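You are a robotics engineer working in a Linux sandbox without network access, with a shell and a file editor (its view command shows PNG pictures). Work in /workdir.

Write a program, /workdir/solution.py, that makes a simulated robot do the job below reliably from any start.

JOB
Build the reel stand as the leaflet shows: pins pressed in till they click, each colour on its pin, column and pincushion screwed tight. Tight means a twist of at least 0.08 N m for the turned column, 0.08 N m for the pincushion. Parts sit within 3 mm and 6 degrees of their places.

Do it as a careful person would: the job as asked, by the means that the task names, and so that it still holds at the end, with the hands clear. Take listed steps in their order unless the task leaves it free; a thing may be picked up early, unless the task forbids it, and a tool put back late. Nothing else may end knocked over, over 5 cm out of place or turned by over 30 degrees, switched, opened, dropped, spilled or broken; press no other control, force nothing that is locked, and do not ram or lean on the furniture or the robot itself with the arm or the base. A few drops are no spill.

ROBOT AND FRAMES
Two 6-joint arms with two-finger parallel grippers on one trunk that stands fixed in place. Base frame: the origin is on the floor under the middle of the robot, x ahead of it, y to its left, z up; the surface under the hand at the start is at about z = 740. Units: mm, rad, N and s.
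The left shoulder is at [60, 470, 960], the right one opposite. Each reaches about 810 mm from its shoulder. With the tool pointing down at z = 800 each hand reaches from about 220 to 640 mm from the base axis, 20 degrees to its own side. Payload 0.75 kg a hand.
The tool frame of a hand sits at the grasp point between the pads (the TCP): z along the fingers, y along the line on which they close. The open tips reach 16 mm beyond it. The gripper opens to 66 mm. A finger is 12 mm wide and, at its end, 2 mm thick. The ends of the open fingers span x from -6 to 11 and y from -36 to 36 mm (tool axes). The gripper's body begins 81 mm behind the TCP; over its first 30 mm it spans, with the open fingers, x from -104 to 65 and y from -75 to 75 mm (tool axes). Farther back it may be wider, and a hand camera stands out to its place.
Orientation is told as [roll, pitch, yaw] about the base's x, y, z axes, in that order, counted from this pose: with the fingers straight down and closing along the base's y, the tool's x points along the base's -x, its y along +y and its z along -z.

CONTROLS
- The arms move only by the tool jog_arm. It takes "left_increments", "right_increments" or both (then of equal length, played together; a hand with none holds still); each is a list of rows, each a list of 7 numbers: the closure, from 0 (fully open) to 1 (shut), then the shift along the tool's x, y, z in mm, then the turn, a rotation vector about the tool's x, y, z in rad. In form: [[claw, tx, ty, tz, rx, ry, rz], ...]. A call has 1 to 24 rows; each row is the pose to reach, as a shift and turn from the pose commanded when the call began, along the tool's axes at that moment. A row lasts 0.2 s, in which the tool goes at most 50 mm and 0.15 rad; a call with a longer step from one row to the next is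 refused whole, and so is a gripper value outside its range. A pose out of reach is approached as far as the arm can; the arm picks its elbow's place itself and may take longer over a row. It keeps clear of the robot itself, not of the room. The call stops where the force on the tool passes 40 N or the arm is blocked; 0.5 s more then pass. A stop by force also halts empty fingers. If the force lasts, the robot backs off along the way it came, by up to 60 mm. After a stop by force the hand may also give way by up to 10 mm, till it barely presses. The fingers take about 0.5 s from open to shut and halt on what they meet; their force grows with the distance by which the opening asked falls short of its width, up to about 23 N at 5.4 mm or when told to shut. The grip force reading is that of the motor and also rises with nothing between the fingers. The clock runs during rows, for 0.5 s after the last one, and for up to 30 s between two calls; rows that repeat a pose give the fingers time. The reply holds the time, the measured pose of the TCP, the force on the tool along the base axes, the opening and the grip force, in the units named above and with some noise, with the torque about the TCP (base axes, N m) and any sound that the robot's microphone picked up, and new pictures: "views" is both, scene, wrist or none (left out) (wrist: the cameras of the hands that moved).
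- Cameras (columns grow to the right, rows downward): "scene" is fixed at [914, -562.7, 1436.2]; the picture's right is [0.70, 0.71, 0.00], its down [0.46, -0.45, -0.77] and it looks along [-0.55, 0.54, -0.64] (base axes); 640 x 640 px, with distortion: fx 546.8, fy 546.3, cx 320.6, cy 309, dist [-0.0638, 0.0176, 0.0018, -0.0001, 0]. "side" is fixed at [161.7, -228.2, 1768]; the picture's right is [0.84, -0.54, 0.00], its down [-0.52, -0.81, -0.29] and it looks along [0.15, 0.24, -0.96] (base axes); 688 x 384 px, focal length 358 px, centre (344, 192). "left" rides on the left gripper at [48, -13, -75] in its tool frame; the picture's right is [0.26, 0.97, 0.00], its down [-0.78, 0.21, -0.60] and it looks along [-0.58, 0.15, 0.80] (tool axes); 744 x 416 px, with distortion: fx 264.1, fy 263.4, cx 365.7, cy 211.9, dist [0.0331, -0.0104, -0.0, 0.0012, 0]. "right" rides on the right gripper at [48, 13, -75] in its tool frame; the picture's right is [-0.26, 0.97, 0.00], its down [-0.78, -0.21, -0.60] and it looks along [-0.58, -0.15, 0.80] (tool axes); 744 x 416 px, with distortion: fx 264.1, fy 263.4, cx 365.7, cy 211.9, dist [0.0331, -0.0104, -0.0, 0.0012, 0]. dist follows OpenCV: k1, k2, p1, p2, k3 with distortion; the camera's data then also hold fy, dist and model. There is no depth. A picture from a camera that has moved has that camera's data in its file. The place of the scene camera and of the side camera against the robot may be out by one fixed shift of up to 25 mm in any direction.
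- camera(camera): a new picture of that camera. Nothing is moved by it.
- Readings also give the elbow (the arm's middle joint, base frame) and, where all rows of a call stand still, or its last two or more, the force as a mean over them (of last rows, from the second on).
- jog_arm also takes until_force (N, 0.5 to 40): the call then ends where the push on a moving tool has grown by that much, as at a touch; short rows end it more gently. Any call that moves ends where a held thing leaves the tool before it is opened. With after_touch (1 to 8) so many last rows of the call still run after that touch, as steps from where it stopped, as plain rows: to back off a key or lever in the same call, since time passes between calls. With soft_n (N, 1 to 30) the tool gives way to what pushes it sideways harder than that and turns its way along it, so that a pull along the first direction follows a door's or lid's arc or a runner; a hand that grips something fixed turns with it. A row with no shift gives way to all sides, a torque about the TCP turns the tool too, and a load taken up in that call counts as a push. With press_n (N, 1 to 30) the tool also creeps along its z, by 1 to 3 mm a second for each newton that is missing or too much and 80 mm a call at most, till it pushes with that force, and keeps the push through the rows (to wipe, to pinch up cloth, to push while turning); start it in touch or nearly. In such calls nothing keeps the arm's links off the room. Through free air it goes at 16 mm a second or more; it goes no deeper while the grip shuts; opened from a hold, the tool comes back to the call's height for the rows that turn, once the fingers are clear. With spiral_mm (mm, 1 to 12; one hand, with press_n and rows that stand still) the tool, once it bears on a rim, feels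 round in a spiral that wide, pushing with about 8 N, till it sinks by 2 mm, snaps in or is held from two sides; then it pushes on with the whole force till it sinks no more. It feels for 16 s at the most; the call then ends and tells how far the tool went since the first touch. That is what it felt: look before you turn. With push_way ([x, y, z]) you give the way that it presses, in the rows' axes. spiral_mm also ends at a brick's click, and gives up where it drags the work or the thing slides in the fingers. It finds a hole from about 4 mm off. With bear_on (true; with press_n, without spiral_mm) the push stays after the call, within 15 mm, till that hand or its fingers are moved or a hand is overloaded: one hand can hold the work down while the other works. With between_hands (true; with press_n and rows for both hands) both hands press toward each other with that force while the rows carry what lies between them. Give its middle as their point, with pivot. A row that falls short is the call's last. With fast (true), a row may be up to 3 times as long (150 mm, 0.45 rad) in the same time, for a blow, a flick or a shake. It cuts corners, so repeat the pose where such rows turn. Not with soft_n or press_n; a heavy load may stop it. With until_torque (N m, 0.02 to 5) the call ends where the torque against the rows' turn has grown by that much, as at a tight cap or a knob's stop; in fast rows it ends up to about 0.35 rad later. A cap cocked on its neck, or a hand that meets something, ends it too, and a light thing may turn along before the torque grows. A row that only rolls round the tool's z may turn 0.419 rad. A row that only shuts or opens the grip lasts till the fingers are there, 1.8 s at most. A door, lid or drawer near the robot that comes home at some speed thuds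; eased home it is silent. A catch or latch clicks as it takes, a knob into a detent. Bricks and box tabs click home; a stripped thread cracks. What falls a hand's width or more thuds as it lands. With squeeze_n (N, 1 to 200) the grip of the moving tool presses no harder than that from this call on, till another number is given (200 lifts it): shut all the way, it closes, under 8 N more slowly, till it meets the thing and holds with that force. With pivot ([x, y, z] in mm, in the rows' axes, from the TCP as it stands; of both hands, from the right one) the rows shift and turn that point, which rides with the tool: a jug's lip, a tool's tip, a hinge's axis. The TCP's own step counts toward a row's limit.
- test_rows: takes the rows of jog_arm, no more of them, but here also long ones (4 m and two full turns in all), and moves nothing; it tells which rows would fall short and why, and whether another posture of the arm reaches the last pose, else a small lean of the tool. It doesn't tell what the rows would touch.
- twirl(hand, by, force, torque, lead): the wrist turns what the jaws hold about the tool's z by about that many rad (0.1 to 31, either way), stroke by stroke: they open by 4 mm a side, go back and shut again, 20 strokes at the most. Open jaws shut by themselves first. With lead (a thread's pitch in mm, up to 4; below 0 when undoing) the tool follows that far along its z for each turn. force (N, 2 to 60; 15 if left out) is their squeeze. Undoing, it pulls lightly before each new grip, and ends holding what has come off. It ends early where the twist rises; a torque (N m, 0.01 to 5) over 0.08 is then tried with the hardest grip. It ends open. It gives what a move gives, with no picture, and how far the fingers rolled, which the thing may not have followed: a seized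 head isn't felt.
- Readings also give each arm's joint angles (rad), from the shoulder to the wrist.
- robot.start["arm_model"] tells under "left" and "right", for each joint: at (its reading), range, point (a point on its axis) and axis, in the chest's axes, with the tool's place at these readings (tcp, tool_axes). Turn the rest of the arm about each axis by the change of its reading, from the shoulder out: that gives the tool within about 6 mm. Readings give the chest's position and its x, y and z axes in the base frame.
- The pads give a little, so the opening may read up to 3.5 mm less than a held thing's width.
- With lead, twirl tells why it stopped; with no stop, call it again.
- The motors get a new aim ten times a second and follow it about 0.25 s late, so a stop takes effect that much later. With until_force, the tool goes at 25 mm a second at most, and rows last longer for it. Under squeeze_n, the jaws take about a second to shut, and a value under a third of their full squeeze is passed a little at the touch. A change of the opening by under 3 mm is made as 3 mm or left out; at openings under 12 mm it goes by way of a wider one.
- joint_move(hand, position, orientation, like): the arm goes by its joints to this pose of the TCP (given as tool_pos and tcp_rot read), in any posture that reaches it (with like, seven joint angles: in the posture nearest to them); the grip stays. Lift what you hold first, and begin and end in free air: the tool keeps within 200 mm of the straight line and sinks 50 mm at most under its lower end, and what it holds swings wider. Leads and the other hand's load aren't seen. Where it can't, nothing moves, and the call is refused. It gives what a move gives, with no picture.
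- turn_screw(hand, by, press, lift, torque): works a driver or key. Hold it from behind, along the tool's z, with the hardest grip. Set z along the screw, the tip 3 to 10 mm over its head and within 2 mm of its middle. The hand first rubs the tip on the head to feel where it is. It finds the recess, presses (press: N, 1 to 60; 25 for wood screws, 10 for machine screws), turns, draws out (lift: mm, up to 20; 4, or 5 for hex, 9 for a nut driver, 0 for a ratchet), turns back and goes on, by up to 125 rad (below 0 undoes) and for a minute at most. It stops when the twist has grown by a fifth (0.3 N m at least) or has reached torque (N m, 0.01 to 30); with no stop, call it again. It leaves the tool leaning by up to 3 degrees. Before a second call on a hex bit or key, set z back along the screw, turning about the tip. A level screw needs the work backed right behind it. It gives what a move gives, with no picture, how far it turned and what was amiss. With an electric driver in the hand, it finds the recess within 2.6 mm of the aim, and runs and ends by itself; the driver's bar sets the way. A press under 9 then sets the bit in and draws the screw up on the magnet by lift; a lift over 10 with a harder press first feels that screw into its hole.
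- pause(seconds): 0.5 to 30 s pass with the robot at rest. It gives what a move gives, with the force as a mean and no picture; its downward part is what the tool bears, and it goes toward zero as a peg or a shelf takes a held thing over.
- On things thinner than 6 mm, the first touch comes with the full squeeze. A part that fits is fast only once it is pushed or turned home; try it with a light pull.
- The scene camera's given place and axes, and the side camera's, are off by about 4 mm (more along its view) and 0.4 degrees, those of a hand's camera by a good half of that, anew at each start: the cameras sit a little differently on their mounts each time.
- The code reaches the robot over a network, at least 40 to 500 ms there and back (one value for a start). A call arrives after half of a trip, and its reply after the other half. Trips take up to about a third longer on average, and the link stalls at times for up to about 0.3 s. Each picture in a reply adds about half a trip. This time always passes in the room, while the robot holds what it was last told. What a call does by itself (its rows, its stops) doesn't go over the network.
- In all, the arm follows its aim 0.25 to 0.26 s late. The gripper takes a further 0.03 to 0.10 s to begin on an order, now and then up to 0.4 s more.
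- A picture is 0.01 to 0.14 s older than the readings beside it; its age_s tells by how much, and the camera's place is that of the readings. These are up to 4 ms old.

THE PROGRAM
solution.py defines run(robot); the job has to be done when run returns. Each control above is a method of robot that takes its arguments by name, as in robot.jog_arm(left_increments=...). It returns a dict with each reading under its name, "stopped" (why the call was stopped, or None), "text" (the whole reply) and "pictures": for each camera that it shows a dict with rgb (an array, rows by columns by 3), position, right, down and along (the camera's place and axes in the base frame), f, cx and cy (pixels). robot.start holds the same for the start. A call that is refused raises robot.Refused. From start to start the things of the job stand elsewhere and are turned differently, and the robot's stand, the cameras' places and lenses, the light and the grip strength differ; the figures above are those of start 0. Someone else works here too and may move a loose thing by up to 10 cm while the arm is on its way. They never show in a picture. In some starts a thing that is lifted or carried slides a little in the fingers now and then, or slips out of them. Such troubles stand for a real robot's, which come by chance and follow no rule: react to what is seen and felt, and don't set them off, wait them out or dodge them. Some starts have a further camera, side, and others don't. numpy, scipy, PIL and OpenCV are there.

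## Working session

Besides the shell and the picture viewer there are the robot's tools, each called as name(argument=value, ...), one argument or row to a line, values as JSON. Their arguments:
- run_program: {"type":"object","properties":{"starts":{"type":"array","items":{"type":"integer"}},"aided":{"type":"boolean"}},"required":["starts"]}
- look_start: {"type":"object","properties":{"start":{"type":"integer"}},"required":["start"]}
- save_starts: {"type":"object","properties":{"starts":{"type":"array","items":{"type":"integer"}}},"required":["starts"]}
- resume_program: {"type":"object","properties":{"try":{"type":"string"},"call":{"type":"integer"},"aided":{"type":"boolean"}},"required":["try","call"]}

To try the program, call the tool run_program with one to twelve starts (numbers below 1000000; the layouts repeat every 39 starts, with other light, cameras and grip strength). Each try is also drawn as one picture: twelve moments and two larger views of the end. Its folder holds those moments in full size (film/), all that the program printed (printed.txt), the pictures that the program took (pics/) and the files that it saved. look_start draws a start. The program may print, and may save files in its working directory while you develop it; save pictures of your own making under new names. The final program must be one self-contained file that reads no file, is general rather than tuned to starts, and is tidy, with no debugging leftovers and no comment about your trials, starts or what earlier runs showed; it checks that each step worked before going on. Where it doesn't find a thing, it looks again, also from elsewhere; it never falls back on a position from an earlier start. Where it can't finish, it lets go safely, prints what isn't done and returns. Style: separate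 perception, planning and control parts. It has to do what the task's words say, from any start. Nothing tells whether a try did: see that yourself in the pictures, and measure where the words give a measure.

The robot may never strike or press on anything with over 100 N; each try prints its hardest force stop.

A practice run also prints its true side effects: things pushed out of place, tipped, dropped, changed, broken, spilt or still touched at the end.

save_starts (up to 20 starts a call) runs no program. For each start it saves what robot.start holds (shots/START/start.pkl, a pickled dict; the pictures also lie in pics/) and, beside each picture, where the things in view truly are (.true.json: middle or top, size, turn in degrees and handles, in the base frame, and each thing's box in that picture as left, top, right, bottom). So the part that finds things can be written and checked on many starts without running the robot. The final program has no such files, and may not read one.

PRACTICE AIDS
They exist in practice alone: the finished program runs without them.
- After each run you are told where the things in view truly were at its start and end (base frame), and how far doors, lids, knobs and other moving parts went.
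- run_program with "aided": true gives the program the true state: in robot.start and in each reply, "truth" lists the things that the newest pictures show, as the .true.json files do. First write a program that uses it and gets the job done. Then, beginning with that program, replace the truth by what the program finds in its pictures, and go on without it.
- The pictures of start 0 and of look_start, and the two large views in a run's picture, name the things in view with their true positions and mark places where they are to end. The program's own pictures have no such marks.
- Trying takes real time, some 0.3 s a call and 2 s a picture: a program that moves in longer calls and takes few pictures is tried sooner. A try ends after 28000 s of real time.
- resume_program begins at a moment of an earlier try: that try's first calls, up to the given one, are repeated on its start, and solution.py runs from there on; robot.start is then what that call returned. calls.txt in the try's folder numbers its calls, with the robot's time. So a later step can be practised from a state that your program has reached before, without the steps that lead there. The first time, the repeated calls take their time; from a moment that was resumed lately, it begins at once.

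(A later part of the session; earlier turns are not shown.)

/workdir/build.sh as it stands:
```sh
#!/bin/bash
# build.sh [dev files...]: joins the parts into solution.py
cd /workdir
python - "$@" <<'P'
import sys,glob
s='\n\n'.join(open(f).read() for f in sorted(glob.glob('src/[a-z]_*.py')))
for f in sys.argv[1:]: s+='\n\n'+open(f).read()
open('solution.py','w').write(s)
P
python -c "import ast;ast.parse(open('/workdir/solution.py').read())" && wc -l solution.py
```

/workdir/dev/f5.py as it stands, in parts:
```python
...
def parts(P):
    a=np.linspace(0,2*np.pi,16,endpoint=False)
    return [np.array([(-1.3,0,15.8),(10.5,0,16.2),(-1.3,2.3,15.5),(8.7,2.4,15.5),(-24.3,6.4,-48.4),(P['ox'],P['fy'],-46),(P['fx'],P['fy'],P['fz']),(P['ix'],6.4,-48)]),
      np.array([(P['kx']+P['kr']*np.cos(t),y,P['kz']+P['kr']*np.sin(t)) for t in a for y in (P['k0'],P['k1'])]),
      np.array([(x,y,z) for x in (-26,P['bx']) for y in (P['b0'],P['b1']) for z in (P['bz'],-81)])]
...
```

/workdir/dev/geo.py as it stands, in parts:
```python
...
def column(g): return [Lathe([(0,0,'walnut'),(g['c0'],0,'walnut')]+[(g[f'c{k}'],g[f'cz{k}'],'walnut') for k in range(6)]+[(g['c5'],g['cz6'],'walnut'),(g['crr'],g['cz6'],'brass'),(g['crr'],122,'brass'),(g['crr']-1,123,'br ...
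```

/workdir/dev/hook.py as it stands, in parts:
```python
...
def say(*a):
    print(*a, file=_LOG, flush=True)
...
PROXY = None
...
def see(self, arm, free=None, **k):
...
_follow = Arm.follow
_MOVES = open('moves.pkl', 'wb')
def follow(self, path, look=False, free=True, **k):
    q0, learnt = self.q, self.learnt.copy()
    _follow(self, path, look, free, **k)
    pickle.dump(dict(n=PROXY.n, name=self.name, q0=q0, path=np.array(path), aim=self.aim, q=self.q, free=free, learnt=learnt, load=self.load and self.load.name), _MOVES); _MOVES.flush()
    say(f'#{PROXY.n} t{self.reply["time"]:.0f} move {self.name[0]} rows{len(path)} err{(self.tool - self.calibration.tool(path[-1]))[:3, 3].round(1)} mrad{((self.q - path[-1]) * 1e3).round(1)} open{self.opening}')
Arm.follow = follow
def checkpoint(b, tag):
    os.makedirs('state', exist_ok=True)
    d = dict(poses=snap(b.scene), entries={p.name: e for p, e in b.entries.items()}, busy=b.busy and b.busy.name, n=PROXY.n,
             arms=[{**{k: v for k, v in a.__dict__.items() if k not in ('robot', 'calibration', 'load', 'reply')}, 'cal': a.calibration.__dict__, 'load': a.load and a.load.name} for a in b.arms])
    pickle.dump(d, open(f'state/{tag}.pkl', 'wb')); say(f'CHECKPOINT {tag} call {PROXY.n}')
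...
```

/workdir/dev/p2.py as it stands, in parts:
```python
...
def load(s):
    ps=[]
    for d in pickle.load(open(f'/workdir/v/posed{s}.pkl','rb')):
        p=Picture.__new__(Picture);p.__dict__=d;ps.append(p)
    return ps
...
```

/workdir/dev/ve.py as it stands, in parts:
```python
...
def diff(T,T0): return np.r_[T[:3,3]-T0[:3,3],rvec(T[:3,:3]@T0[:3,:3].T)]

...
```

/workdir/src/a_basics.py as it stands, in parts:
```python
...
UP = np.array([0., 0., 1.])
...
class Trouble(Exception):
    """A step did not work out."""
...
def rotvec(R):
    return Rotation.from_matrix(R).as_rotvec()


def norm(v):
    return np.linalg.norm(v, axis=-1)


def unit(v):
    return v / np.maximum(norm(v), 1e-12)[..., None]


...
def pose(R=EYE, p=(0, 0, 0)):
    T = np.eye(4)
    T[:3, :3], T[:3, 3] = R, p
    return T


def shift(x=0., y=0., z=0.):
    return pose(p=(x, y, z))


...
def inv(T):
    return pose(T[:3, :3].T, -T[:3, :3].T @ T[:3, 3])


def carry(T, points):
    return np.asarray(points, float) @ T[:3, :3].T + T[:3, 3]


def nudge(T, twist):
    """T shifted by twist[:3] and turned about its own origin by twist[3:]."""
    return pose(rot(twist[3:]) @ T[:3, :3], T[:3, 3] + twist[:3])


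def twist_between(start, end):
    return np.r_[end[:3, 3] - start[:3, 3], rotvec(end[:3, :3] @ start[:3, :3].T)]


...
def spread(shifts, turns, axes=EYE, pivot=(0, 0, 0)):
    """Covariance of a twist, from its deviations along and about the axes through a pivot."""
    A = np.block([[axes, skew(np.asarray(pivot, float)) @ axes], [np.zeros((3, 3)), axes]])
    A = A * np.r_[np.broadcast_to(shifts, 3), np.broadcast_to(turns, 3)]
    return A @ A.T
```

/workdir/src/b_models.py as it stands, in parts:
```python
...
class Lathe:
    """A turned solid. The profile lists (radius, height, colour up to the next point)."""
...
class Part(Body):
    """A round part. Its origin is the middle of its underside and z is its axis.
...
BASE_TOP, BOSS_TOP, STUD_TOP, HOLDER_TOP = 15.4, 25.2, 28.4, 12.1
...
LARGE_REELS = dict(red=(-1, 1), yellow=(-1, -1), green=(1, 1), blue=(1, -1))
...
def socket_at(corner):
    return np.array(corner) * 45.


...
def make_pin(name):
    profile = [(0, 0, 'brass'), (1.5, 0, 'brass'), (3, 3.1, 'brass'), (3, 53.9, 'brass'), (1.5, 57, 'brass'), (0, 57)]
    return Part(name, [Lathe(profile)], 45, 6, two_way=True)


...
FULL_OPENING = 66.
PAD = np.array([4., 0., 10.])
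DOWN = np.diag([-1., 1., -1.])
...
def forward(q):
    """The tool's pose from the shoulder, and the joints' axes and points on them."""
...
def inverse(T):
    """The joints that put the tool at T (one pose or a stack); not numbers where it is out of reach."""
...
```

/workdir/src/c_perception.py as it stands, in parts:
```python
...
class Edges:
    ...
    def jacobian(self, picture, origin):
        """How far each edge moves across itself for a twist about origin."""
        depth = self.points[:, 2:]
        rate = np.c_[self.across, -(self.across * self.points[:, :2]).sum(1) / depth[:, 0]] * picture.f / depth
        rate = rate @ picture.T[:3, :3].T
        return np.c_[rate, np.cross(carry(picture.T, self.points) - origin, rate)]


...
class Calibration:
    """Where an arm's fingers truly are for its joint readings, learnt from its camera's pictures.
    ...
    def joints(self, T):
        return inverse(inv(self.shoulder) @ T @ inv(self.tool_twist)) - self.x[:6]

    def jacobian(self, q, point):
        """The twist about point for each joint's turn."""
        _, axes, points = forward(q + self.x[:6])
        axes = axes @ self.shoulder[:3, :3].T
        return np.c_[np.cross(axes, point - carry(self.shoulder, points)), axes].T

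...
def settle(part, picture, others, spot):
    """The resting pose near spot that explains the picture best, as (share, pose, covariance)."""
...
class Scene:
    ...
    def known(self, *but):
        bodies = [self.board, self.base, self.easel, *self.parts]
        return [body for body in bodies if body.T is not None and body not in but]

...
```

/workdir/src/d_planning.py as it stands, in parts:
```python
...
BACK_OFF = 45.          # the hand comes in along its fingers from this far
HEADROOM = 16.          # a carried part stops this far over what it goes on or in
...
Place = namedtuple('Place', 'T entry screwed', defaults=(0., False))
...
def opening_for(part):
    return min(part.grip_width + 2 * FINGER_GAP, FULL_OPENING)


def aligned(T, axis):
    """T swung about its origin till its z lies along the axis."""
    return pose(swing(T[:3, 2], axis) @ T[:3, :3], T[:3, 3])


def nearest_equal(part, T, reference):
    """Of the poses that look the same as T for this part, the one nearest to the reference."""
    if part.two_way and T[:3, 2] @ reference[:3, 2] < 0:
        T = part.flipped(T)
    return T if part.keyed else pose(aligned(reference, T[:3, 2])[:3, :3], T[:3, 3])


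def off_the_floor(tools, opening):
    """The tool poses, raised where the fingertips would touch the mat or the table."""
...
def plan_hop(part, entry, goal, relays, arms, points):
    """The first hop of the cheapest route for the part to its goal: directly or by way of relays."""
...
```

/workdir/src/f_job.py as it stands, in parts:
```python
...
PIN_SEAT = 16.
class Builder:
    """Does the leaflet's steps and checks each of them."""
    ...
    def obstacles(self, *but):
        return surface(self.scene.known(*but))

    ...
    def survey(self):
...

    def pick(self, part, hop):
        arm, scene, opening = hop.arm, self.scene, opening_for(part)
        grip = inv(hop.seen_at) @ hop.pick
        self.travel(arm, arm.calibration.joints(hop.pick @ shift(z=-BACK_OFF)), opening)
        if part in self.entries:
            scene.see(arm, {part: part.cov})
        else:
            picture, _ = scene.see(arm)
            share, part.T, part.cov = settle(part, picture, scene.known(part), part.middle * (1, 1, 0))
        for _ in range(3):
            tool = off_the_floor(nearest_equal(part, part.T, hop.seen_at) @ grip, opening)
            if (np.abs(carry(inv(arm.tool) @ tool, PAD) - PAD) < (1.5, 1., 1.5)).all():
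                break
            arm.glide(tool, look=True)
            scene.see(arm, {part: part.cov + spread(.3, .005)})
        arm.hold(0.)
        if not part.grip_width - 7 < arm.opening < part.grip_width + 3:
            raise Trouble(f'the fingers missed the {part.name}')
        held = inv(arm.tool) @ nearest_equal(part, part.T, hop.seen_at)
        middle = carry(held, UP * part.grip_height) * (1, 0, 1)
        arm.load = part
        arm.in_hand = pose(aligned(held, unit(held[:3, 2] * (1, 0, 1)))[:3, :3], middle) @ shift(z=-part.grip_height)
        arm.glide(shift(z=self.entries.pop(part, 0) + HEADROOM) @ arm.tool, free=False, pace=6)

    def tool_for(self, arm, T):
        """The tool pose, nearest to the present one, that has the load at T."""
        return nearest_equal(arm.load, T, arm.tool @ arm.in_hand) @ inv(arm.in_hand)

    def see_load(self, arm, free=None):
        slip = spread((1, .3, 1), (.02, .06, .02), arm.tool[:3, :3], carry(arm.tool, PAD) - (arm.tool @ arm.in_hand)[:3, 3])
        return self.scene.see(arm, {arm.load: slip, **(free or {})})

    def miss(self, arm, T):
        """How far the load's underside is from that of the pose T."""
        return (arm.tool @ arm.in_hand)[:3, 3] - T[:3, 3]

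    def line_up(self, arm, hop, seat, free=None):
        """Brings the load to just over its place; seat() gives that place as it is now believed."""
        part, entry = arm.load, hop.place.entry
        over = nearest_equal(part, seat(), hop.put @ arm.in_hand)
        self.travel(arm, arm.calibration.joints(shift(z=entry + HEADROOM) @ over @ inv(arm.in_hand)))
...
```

```bash
cd /workdir; cat > src/e_control.py <<'E'
# ====================================================================================== CONTROL

STIFFNESS = 1000 * np.array([60, 250, 200, 45, 75, 7])      # of the joints, N mm to the radian
ROWS_A_CALL, SHIFT_A_ROW, TURN_A_ROW = 24, 28., .11
STILL = np.zeros(6)


def eased(count):
    """Shares of a way, row by row, that begin and end gently."""
    steps = np.minimum(np.minimum(np.arange(count) / 2 + .4, (np.arange(count)[::-1] + .6) ** 1.5 / 5), 1)
    return np.cumsum(steps) / steps.sum()


def rows_between(a, b):
    """How many rows it takes from one pose to the other at full pace."""
    twist = twist_between(a, b)
    return max(norm(twist[:3]) / SHIFT_A_ROW, norm(twist[3:]) / TURN_A_ROW)


class Arm:
    """Moves one arm so that its soft joints come to rest where they are wanted.

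    q is the posture as read, wanted the one last asked for, and aim what the motors are told for it.
    """

    def __init__(self, robot, name, board):
        self.robot, self.name, self.side, start = robot, name, 1 if name == 'right' else -1, robot.start
        chest = pose(np.transpose(start['chest axes']), start['chest position'])
        self.shoulder = chest @ shift(*start['arm_model'][name]['point'][1])
        self.calibration = Calibration(inv(board) @ self.shoulder, self.side)
        self.claw, self.load, self.in_hand = 0., None, None
        self.trim, self.arrivals = np.zeros(6), 0
        self._read(start)
        self.aim = self.wanted = self.q

    def _read(self, reply):
        R = Rotation.from_euler('xyz', reply[self.name + '_tcp_rot']).as_matrix() @ DOWN
        self.reply, self.opening = reply, reply[self.name + '_opening']
        rough = np.delete(reply[self.name + '_joint angles'], 2) * (self.side, 1, 1, self.side, 1, self.side)
        fine = inverse(inv(self.shoulder) @ pose(R, reply[self.name + '_tool_pos']))
        self.q = np.where(np.abs(fine - rough) < .002, fine, rough)

    @property
    def tool(self):
        return self.calibration.tool(self.q)

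    @property
    def wanted_tool(self):
        return self.calibration.tool(self.wanted)

    def aim_for(self, q, way=STILL):
        """The aim that brings each joint to rest at q after moving up (1), down (-1) or not at all (0)."""
        reach = norm(forward(q)[0][:2, 3]) / 1000
        sag, friction = [0, .042 * reach, .006, 0, .002, 0], [.004, .024 * reach, .004, .001, .002, .003]
        return q - sag + way * friction + self.trim

    def set_posture(self, q):
        """Goes to q by the robot's own planning, which also tells what pose is commanded."""
        self.wanted, self.aim = q, self.aim_for(q)
        T = self.shoulder @ forward(self.aim)[0]
        self._read(self.robot.joint_move(hand=self.name, position=T[:3, 3].tolist(),
                                         orientation=Rotation.from_matrix(T[:3, :3] @ DOWN).as_euler('xyz').tolist()))

    def send(self, aims, claws=None, look=False, **options):
        """Plays the joint aims, a row each, or more where one is too far from the last."""
        rows, before = [], self.aim
        for aim, claw in zip(aims, [self.claw] * len(aims) if claws is None else claws):
            count = int(rows_between(forward(before)[0], forward(aim)[0]) / 1.3) + 1
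            rows += [(claw, between) for between in np.linspace(before, aim, count + 1)[1:]]
            before = aim
        while rows:
            now, rows = rows[:ROWS_A_CALL], rows[ROWS_A_CALL:]
            steps = [(claw, inv(forward(self.aim)[0]) @ forward(aim)[0]) for claw, aim in now]
            steps = [np.r_[claw, T[:3, 3], rotvec(T[:3, :3])].tolist() for claw, T in steps]
            self._read(self.robot.jog_arm(**{self.name + '_increments': steps},
                                          views='wrist' if look and not rows else 'none', **options))
            self.claw, self.aim = now[-1]
            if self.reply['stopped']:
                self.aim = self.wanted = self.q
                raise Trouble(f'the {self.name} arm was stopped: {self.reply["stopped"]}')

    def follow(self, path, look=False):
        """Moves through the postures of path, taking up each joint's play before it turns back."""
        path = np.vstack([self.wanted, path])
        ways = np.sign(np.diff(path, axis=0)) * (np.abs(np.diff(path, axis=0)) > 1e-5)
        ways[:, np.ptp(path, axis=0) < 1e-3] = 0
        self.wanted = path[-1]
        self.send([self.aim_for(q, way) for q, way in zip(path, [ways[0], *ways])], look=look)

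    def travel(self, corners, look=False):
        """Moves briskly through the given postures."""
        self.trim, self.arrivals, self.wanted = np.zeros(6), 0, self.q
        corners = [self.q, *corners]
        dense = np.vstack([np.linspace(p, q, 12) for p, q in zip(corners, corners[1:])])
        poses = [forward(q)[0] for q in dense]
        rows = np.r_[0, np.cumsum([rows_between(a, b) + 1e-9 for a, b in zip(poses, poses[1:])])]
        at = eased(int(rows[-1]) + 4) * rows[-1]
        self.follow(np.transpose([np.interp(at, rows, joint) for joint in dense.T]), look)

    def line(self, tool, pace):
        """Postures on the straight line to this tool pose, about pace mm apart."""
        start = self.wanted_tool
        twist = twist_between(start, tool)
        count = int(max(norm(twist[:3]) / pace, norm(twist[3:]) / .06)) + 3
        path = self.calibration.joints(np.array([nudge(start, share * twist) for share in eased(count)]))
        if not np.isfinite(path).all() or np.abs(np.diff(np.vstack([self.wanted, path]), axis=0)).max() > .6:
            raise Trouble(f'the {self.name} arm cannot reach there')
        return path

    def glide(self, tool, look=False, pace=10.):
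        self.follow(self.line(tool, pace), look)

    def approach(self, tool, back, look=False):
        """Comes slowly to a tool pose in free air, from that pose shifted by back. Every joint arrives
        from the same side each time, so what it misses by is made up for from then on."""
        end, lead_in = self.calibration.joints(tool), self.line(shift(*back) @ tool, 14)
        way = lead_in[-1] - end
        way = np.where(np.abs(way) < .006, .006, way)
        self.follow(np.vstack([lead_in[:-2], end + np.outer((1, .6, .3, .12, 0), way)]), look)
        self.arrivals += 1
        self.trim = self.trim - np.clip(self.q - end, -.015, .015) * max(1 / (self.arrivals + .15), .35)

    def hold(self, opening=None, look=False, **options):
        """Stays where it is while the fingers go to this opening."""
        claw = self.claw if opening is None else 1 - opening / FULL_OPENING
        self.send([self.aim] * 2, [claw, claw], look, **options)

    def push(self, force, look=False):
        """Stays in the wanted posture while the pads push with this force."""
        torques = self.calibration.jacobian(self.wanted, carry(self.wanted_tool, PAD))[:3].T @ force
        aim = self.aim_for(self.wanted) + torques / STIFFNESS
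        self.send([(self.aim + aim) / 2, aim, aim, aim], look=look)
E
python - <<'E'
import re
s=open('/workdir/src/f_job.py').read()
a=s.index("    def pick(self"); 
s=s[:a]+'''    def pick(self, part, hop):
        arm, scene, opening = hop.arm, self.scene, opening_for(part)
        grip = inv(hop.seen_at) @ hop.pick
        self.travel(arm, arm.calibration.joints(hop.pick @ shift(z=-BACK_OFF)), opening)
        if part in self.entries:
            scene.see(arm, {part: part.cov})
        else:
            picture, _ = scene.see(arm)
            share, part.T, part.cov = settle(part, picture, scene.known(part), part.middle * (1, 1, 0))
        for _ in range(3):
            tool = off_the_floor(nearest_equal(part, part.T, hop.seen_at) @ grip, opening)
            if (np.abs(carry(inv(arm.tool) @ tool, PAD) - PAD) < (1.5, 1., 1.5)).all():
                break
            arm.approach(tool, -14 * tool[:3, 2], look=True)
            scene.see(arm, {part: part.cov + spread(.3, .005)})
        arm.hold(0.)
        if not part.grip_width - 7 < arm.opening < part.grip_width + 3:
            raise Trouble(f'the fingers missed the {part.name}')
        held = inv(arm.tool) @ nearest_equal(part, part.T, hop.seen_at)
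        middle = carry(held, UP * part.grip_height) * (1, 0, 1)
        arm.load = part
        arm.in_hand = pose(aligned(held, unit(held[:3, 2] * (1, 0, 1)))[:3, :3], middle) @ shift(z=-part.grip_height)
        arm.wanted = arm.q
        arm.glide(shift(z=self.entries.pop(part, 0) + HEADROOM) @ arm.tool, pace=6)

    def tool_for(self, arm, T):
        """The tool pose, nearest to the present one, that has the load at T."""
        return nearest_equal(arm.load, T, arm.tool @ arm.in_hand) @ inv(arm.in_hand)

    def see_load(self, arm, free=None):
        pivot = carry(arm.tool, PAD) - (arm.tool @ arm.in_hand)[:3, 3]
        slip = spread((.7, .3, .7), (.02, .06, .02), arm.tool[:3, :3], pivot)
        return self.scene.see(arm, {arm.load: slip, **(free or {})})

    def miss(self, arm, T):
        """How far the load's underside is from that of the pose T."""
        return (arm.tool @ arm.in_hand)[:3, 3] - T[:3, 3]

    def line_up(self, arm, hop, seat, free=None):
        """Brings the load to just over its place; seat() gives that place as it is now believed."""
        part, entry = arm.load, hop.place.entry
        over = nearest_equal(part, seat(), hop.put @ arm.in_hand)
        self.travel(arm, arm.calibration.joints(shift(z=entry + HEADROOM) @ over @ inv(arm.in_hand)))
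        self.see_load(arm, free)
        for k, height in enumerate((5, 2.5, 2.5, 2.5, 2.5)):
            arm.approach(self.tool_for(arm, shift(z=entry + height) @ seat()), 13 * UP, look=k < 2)
            if k < 2:
                self.see_load(arm, free)
            if k and norm(self.miss(arm, seat())[:2]) < .6:
                break

    def lower(self, arm, by, pace=2.5):
        """Goes straight down; gives how far the hand then is above where it should be."""
        arm.glide(shift(z=-by) @ arm.wanted_tool, pace=pace)
        return (arm.tool - arm.wanted_tool)[2, 3]

    def let_go(self, arm):
        part = arm.load
        part.T, arm.load = arm.tool @ arm.in_hand, None
        arm.wanted = arm.q
        arm.push(np.zeros(3))
        arm.hold(opening_for(part))
        arm.glide(arm.tool @ shift(z=-BACK_OFF), look=True)
'''
open('/workdir/src/f_job.py','w').write(s)
s=open('/workdir/src/b_models.py').read()
s=s.replace("Part(name, [Lathe(profile)], 45, 6, two_way=True)","Part(name, [Lathe(profile)], 25, 6, two_way=True)")
open('/workdir/src/b_models.py','w').write(s)
s=open('/workdir/dev/hook.py').read()
a=s.index("def follow("); b=s.index("Arm.follow = follow")
s=s[:a]+'''def follow(self, path, look=False, **k):
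    q0, trim = self.q, self.trim.copy()
    _follow(self, path, look, **k)
    pickle.dump(dict(n=PROXY.n, name=self.name, q0=q0, path=np.array(path), aim=self.aim, q=self.q, trim=trim, kind=sys._getframe(1).f_code.co_name, load=self.load and self.load.name), _MOVES); _MOVES.flush()
    say(f'#{PROXY.n} t{self.reply["time"]:.0f} {sys._getframe(1).f_code.co_name} {self.name[0]} rows{len(path)} err{(self.tool - self.calibration.tool(path[-1]))[:3, 3].round(1)} mrad{((self.q - path[-1]) * 1e3).round(1)} open{self.opening}')
'''+s[b:]
s+='''
def START(): return int(os.getcwd().split('start')[-1])
def true_things(name): return [t for t in PROXY.things if name in t['name']]
'''
open('/workdir/dev/hook.py','w').write(s)
E
cat > dev/x1.py <<'E'
def experiment(robot):
    variant = START() // 39
    b = Builder(robot); sc = b.scene
    sc.parts.remove(sc.thimble); sc.column.T = shift(55, -140); sc.column.cov = spread(1, .01)
    b.survey()
    checkpoint(b, 'survey')
    def tell(tag): say(tag, 'miss', b.miss(arm, seat()), 'tilt', np.degrees((arm.tool @ arm.in_hand)[:2, 2]), 'F', arm.reply.get(arm.name + '_mean force'), 'T', arm.reply[arm.name + '_ft_torque'], 'open', arm.opening, arm.reply[arm.name + '_grasp_force'])
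    def truth(name): say('TRUE', [(t['centre'], t.get('tilt'), t.get('yaw')) for t in true_things(name)])
    def builtin(**k):
        arm.send([arm.aim] * 3, look=True, push_way=(arm.tool[:3, :3].T @ -UP).tolist(), **k); say(arm.reply['text'][:300])
    if variant == 3:
        part = sc.column; seat = lambda: sc.base.T @ shift(z=BASE_TOP)
        hop = plan_hop(part, 0, Place(seat(), STUD_TOP - BASE_TOP), [], b.arms, b.obstacles(part))
        arm = hop.arm; say('hop', arm.name, hop.cost, np.degrees(np.arcsin(-hop.put[2, 0])))
        b.pick(part, hop); b.line_up(arm, hop, seat); checkpoint(b, 'over'); tell('lined')
        for k in range(7):
            lag = b.lower(arm, 3); tell(f'lag {lag:.1f}')
            if lag > 2.5: break
        arm.hold(look=True); b.see_load(arm); tell('seen'); truth('column'); checkpoint(b, 'on')
        for k in range(10):
            arm._read(robot.twirl(hand=arm.name, by=3.14, force=20, lead=1., torque=.12)); say(arm.reply['text']); tell('twirl')
            if 'twist' in arm.reply['text'] and k > 1: break
        return
    for pin, colour in ((sc.pins[0], 'red'), (sc.pins[1], 'green')):
        seat = lambda: sc.base.T @ shift(*socket_at(LARGE_REELS[colour]), PIN_SEAT)
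        hop = plan_hop(pin, HOLDER_TOP, Place(seat(), BOSS_TOP - PIN_SEAT), [], b.arms, b.obstacles(pin))
        arm = hop.arm; say('hop', arm.name, hop.cost, np.degrees(np.arcsin(-hop.put[2, 0])))
        b.pick(pin, hop)
        for attempt in range(3):
            b.line_up(arm, hop, seat); tell('lined')
            for k in range(5):
                lag = b.lower(arm, 3.5); tell(f'lag {lag:.1f}')
                if lag > 2: break
            if b.miss(arm, seat())[2] < 6: break
        arm.hold(look=True); b.see_load(arm); tell('seen'); truth('reel pin'); checkpoint(b, 'in_' + colour)
        arm.wanted = arm.q
        if variant == 0:
            for F in (8, 12, 16, 20, 24): arm.push(-UP * F); tell(f'F{F}')
        if variant == 1:
            builtin(press_n=20, spiral_mm=3); tell('spiral'); arm.aim = arm.aim_for(arm.q) 
            arm.set_posture(arm.q)
        if variant < 2: arm.wanted = arm.q; arm.push(np.zeros(3), look=True); b.see_load(arm); tell('seen'); truth('reel pin')
        b.let_go(arm); pin.T = seat() @ shift(z=1.5); sc.see(arm, {pin: spread(1, .03)}); say('pin', (inv(seat()) @ pin.T)[:3, 2:].T); truth('reel pin')
        checkpoint(b, 'free_' + colour)
        top = lambda h: pose(hop.put[:3, :3], carry(pin.T, (0, 0, 57)) + UP * h) @ shift(-4.5, 0, -16)
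        arm.glide(top(15)); arm.hold(0., squeeze_n=200)
        for k in range(2): arm.approach(top(3), 13 * UP, look=True); sc.see(arm, {pin: spread(.5, .01)})
        def tell2(tag): say(tag, 'tip', (arm.tool - top(0))[:3, 3], 'F', arm.reply.get(arm.name + '_mean force'))
        b.lower(arm, 5); tell2('touch'); arm.wanted = arm.q
        for F in (8, 12, 16, 20, 24, 28, 32, 36):
            arm.push(-UP * F); tell2(f'F{F}')
            if 'click' in arm.reply['text'] or (arm.tool - top(0))[2, 3] < -8: break
        arm.push(np.zeros(3)); arm.glide(top(20), look=True); sc.see(arm, {pin: spread(1, .03)}); say('pin', (inv(seat()) @ pin.T)[:3, 2:].T); truth('reel pin')
E
./build.sh dev/hook.py dev/x1.py
```

```text
1579 solution.py
```

run_program(
  starts=[12,51,90,129],
  aided=true,
)

```text
start 12: the program ran to its end; ended at 216 s after 94 calls; force stops 0; side effects: none; picture: runs/013_start12/film.png
truly, at the start (base frame, mm): large reel middle [436.0, 181.0, 767.0], turned -174.0 degrees; large reel middle [388.0, 322.0, 767.0], turned 78.0 degrees; large reel middle [286.0, 353.0, 764.0], turned 64.0 degrees; large reel middle [272.0, 247.0, 767.0], turned 90.0 degrees; small reel middle [399.0, -350.0, 760.0], turned -165.0 degrees; small reel middle [387.0, -286.0, 760.0], turned -78.0 degrees; small reel middle [282.0, 63.0, 760.0], turned 109.0 degrees; upper tier middle [544.0, -348.0, 765.0], turned -78.0 degrees; silver thimble middle [269.0, 117.0, 757.0], turned -88.0 degrees; reel pin middle [493.0, 275.0, 774.0], turned -90.0 degrees; reel pin middle [493.0, 220.0, 774.0], turned -90.0 degrees; reel pin middle [493.0, 165.0, 774.0], turned -90.0 degrees; reel pin middle [493.0, 110.0, 774.0], turned -90.0 degrees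; turned column middle [498.0, -180.0, 807.0], turned -90.0 degrees; pincushion middle [335.0, 128.0, 766.0], turned -175.0 degrees; stand parts board middle [398.0, -40.0, 749.0], turned -90.0 degrees
truly, at the end (base frame, mm): large reel middle [436.0, 181.0, 767.0], turned -174.0 degrees; large reel middle [388.0, 322.0, 767.0], turned 78.0 degrees; large reel middle [286.0, 353.0, 764.0], turned 64.0 degrees; large reel middle [272.0, 247.0, 767.0], turned 90.0 degrees; small reel middle [399.0, -350.0, 760.0], turned -165.0 degrees; small reel middle [387.0, -286.0, 760.0], turned -78.0 degrees; small reel middle [282.0, 63.0, 760.0], turned 109.0 degrees; upper tier middle [544.0, -348.0, 765.0], turned -78.0 degrees; silver thimble middle [269.0, 117.0, 757.0], turned -88.0 degrees; reel pin middle [493.0, 275.0, 774.0], turned -90.0 degrees; reel pin middle [493.0, 220.0, 774.0], turned -90.0 degrees; reel pin middle [488.0, 5.0, 791.0], turned -66.0 degrees; reel pin middle [432.0, 128.0, 749.0], turned -108.0 degrees; turned column middle [498.0, -180.0, 807.0], turned -90.0 degrees; pincushion middle [335.0, 128.0, 766.0], turned -175.0 degrees; stand foot middle [443.0, -40.0, 760.0], turned -90.0 degrees

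start 51: the program ran to its end; ended at 131 s after 43 calls; force stops 0; side effects: rs pin3 is still touched; picture: runs/013_start51/film.png
truly, at the start (base frame, mm): large reel middle [436.0, 181.0, 767.0], turned -174.0 degrees; large reel middle [388.0, 322.0, 767.0], turned 78.0 degrees; large reel middle [286.0, 353.0, 764.0], turned 64.0 degrees; large reel middle [272.0, 247.0, 767.0], turned 90.0 degrees; small reel middle [399.0, -350.0, 760.0], turned -165.0 degrees; small reel middle [387.0, -286.0, 760.0], turned -78.0 degrees; small reel middle [282.0, 63.0, 760.0], turned 109.0 degrees; upper tier middle [544.0, -348.0, 765.0], turned -78.0 degrees; silver thimble middle [269.0, 117.0, 757.0], turned -88.0 degrees; reel pin middle [493.0, 275.0, 774.0], turned -90.0 degrees; reel pin middle [493.0, 220.0, 774.0], turned -90.0 degrees; reel pin middle [493.0, 165.0, 774.0], turned -90.0 degrees; reel pin middle [493.0, 110.0, 774.0], turned -90.0 degrees; turned column middle [498.0, -180.0, 807.0], turned -90.0 degrees; pincushion middle [335.0, 128.0, 766.0], turned -175.0 degrees; stand parts board middle [398.0, -40.0, 749.0], turned -90.0 degrees
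truly, at the end (base frame, mm): large reel middle [436.0, 181.0, 767.0], turned -174.0 degrees; large reel middle [388.0, 322.0, 767.0], turned 78.0 degrees; large reel middle [286.0, 353.0, 764.0], turned 64.0 degrees; large reel middle [272.0, 247.0, 767.0], turned 90.0 degrees; small reel middle [399.0, -350.0, 760.0], turned -165.0 degrees; small reel middle [387.0, -286.0, 760.0], turned -78.0 degrees; small reel middle [282.0, 63.0, 760.0], turned 109.0 degrees; upper tier middle [544.0, -348.0, 765.0], turned -78.0 degrees; silver thimble middle [269.0, 117.0, 757.0], turned -88.0 degrees; reel pin middle [493.0, 275.0, 774.0], turned -90.0 degrees; reel pin middle [493.0, 220.0, 774.0], turned -90.0 degrees; reel pin middle [493.0, 165.0, 774.0], turned -90.0 degrees; reel pin middle [398.0, 4.0, 792.0], turned -105.0 degrees; turned column middle [498.0, -180.0, 807.0], turned -90.0 degrees; pincushion middle [335.0, 128.0, 766.0], turned -175.0 degrees; stand parts board middle [398.0, -40.0, 749.0], turned -90.0 degrees
rm.aim_for(arm.q)
    ~~~~~~~^^^^^^^^^^^^^^^^^^^^^^^^^
  File "solution.py", line 1536, in builtin
    arm.send([arm.aim] * 3, look=True, push_way=(arm.tool[:3, :3].T @ -UP).tolist(), **k); say(arm.reply['text'][:300])
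    ~~~~~~~~^^^^^^^^^^^^^^^^^^^^^^^^^^^^^^^^^^^^^^^^^^^^^^^^^^^^^^^^^^^^^^^^^^^^^^^^^^^^^
  File "solution.py", line 1257, in send
    raise Trouble(f'the {self.name} arm was stopped: {self.reply["stopped"]}')
<run_path>.Trouble: the left arm was stopped: stopped in row 3 (left hand): it sank and bears again, or is held from two sides; the commanded pose is now the measured one

start 90: the program ran to its end; ended at 222 s after 100 calls; force stops 0; side effects: none; picture: runs/013_start90/film.png
truly, at the start (base frame, mm): large reel middle [436.0, 181.0, 767.0], turned -174.0 degrees; large reel middle [388.0, 322.0, 767.0], turned 78.0 degrees; large reel middle [286.0, 353.0, 764.0], turned 64.0 degrees; large reel middle [272.0, 247.0, 767.0], turned 90.0 degrees; small reel middle [399.0, -350.0, 760.0], turned -165.0 degrees; small reel middle [387.0, -286.0, 760.0], turned -78.0 degrees; small reel middle [282.0, 63.0, 760.0], turned 109.0 degrees; upper tier middle [544.0, -348.0, 765.0], turned -78.0 degrees; silver thimble middle [269.0, 117.0, 757.0], turned -88.0 degrees; reel pin middle [493.0, 275.0, 774.0], turned -90.0 degrees; reel pin middle [493.0, 220.0, 774.0], turned -90.0 degrees; reel pin middle [493.0, 165.0, 774.0], turned -90.0 degrees; reel pin middle [493.0, 110.0, 774.0], turned -90.0 degrees; turned column middle [498.0, -180.0, 807.0], turned -90.0 degrees; pincushion middle [335.0, 128.0, 766.0], turned -175.0 degrees; stand parts board middle [398.0, -40.0, 749.0], turned -90.0 degrees
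truly, at the end (base frame, mm): large reel middle [436.0, 181.0, 767.0], turned -174.0 degrees; large reel middle [388.0, 322.0, 767.0], turned 78.0 degrees; large reel middle [286.0, 353.0, 764.0], turned 64.0 degrees; large reel middle [272.0, 247.0, 767.0], turned 90.0 degrees; small reel middle [399.0, -350.0, 760.0], turned -165.0 degrees; small reel middle [387.0, -286.0, 760.0], turned -78.0 degrees; small reel middle [282.0, 63.0, 760.0], turned 109.0 degrees; upper tier middle [544.0, -348.0, 765.0], turned -78.0 degrees; silver thimble middle [269.0, 117.0, 757.0], turned -88.0 degrees; reel pin middle [493.0, 275.0, 774.0], turned -90.0 degrees; reel pin middle [493.0, 220.0, 774.0], turned -90.0 degrees; reel pin middle [488.0, 5.0, 791.0], turned -60.0 degrees; reel pin middle [392.0, 73.0, 749.0], turned 117.0 degrees; turned column middle [498.0, -180.0, 807.0], turned -90.0 degrees; pincushion middle [335.0, 128.0, 766.0], turned -175.0 degrees; stand foot middle [443.0, -40.0, 760.0], turned -90.0 degrees

start 129: the program ran to its end; ended at 250 s after 30 calls; force stops 0; side effects: none; picture: runs/013_start129/film.png
truly, at the start (base frame, mm): large reel middle [436.0, 181.0, 767.0], turned -174.0 degrees; large reel middle [388.0, 322.0, 767.0], turned 78.0 degrees; large reel middle [286.0, 353.0, 764.0], turned 64.0 degrees; large reel middle [272.0, 247.0, 767.0], turned 90.0 degrees; small reel middle [399.0, -350.0, 760.0], turned -165.0 degrees; small reel middle [387.0, -286.0, 760.0], turned -78.0 degrees; small reel middle [282.0, 63.0, 760.0], turned 109.0 degrees; upper tier middle [544.0, -348.0, 765.0], turned -78.0 degrees; silver thimble middle [269.0, 117.0, 757.0], turned -88.0 degrees; reel pin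 middle [493.0, 275.0, 774.0], turned -90.0 degrees; reel pin middle [493.0, 220.0, 774.0], turned -90.0 degrees; reel pin middle [493.0, 165.0, 774.0], turned -90.0 degrees; reel pin middle [493.0, 110.0, 774.0], turned -90.0 degrees; turned column middle [498.0, -180.0, 807.0], turned -90.0 degrees; pincushion middle [335.0, 128.0, 766.0], turned -175.0 degrees; stand parts board middle [398.0, -40.0, 749.0], turned -90.0 degrees
truly, at the end (base frame, mm): large reel middle [436.0, 181.0, 767.0], turned -174.0 degrees; large reel middle [388.0, 322.0, 767.0], turned 78.0 degrees; large reel middle [286.0, 353.0, 764.0], turned 64.0 degrees; large reel middle [272.0, 247.0, 767.0], turned 90.0 degrees; small reel middle [400.0, -350.0, 760.0], turned -165.0 degrees; small reel middle [387.0, -286.0, 760.0], turned -78.0 degrees; small reel middle [282.0, 63.0, 760.0], turned 109.0 degrees; upper tier middle [544.0, -348.0, 765.0], turned -78.0 degrees; silver thimble middle [269.0, 117.0, 757.0], turned -88.0 degrees; reel pin middle [493.0, 275.0, 774.0], turned -90.0 degrees; reel pin middle [493.0, 220.0, 774.0], turned -90.0 degrees; reel pin middle [493.0, 165.0, 774.0], turned -90.0 degrees; reel pin middle [493.0, 110.0, 774.0], turned -90.0 degrees; turned column middle [443.0, -39.0, 827.0], turned -53.0 degrees; pincushion middle [335.0, 128.0, 766.0], turned -175.0 degrees; stand foot middle [443.0, -39.0, 760.0], turned -90.0 degrees
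```

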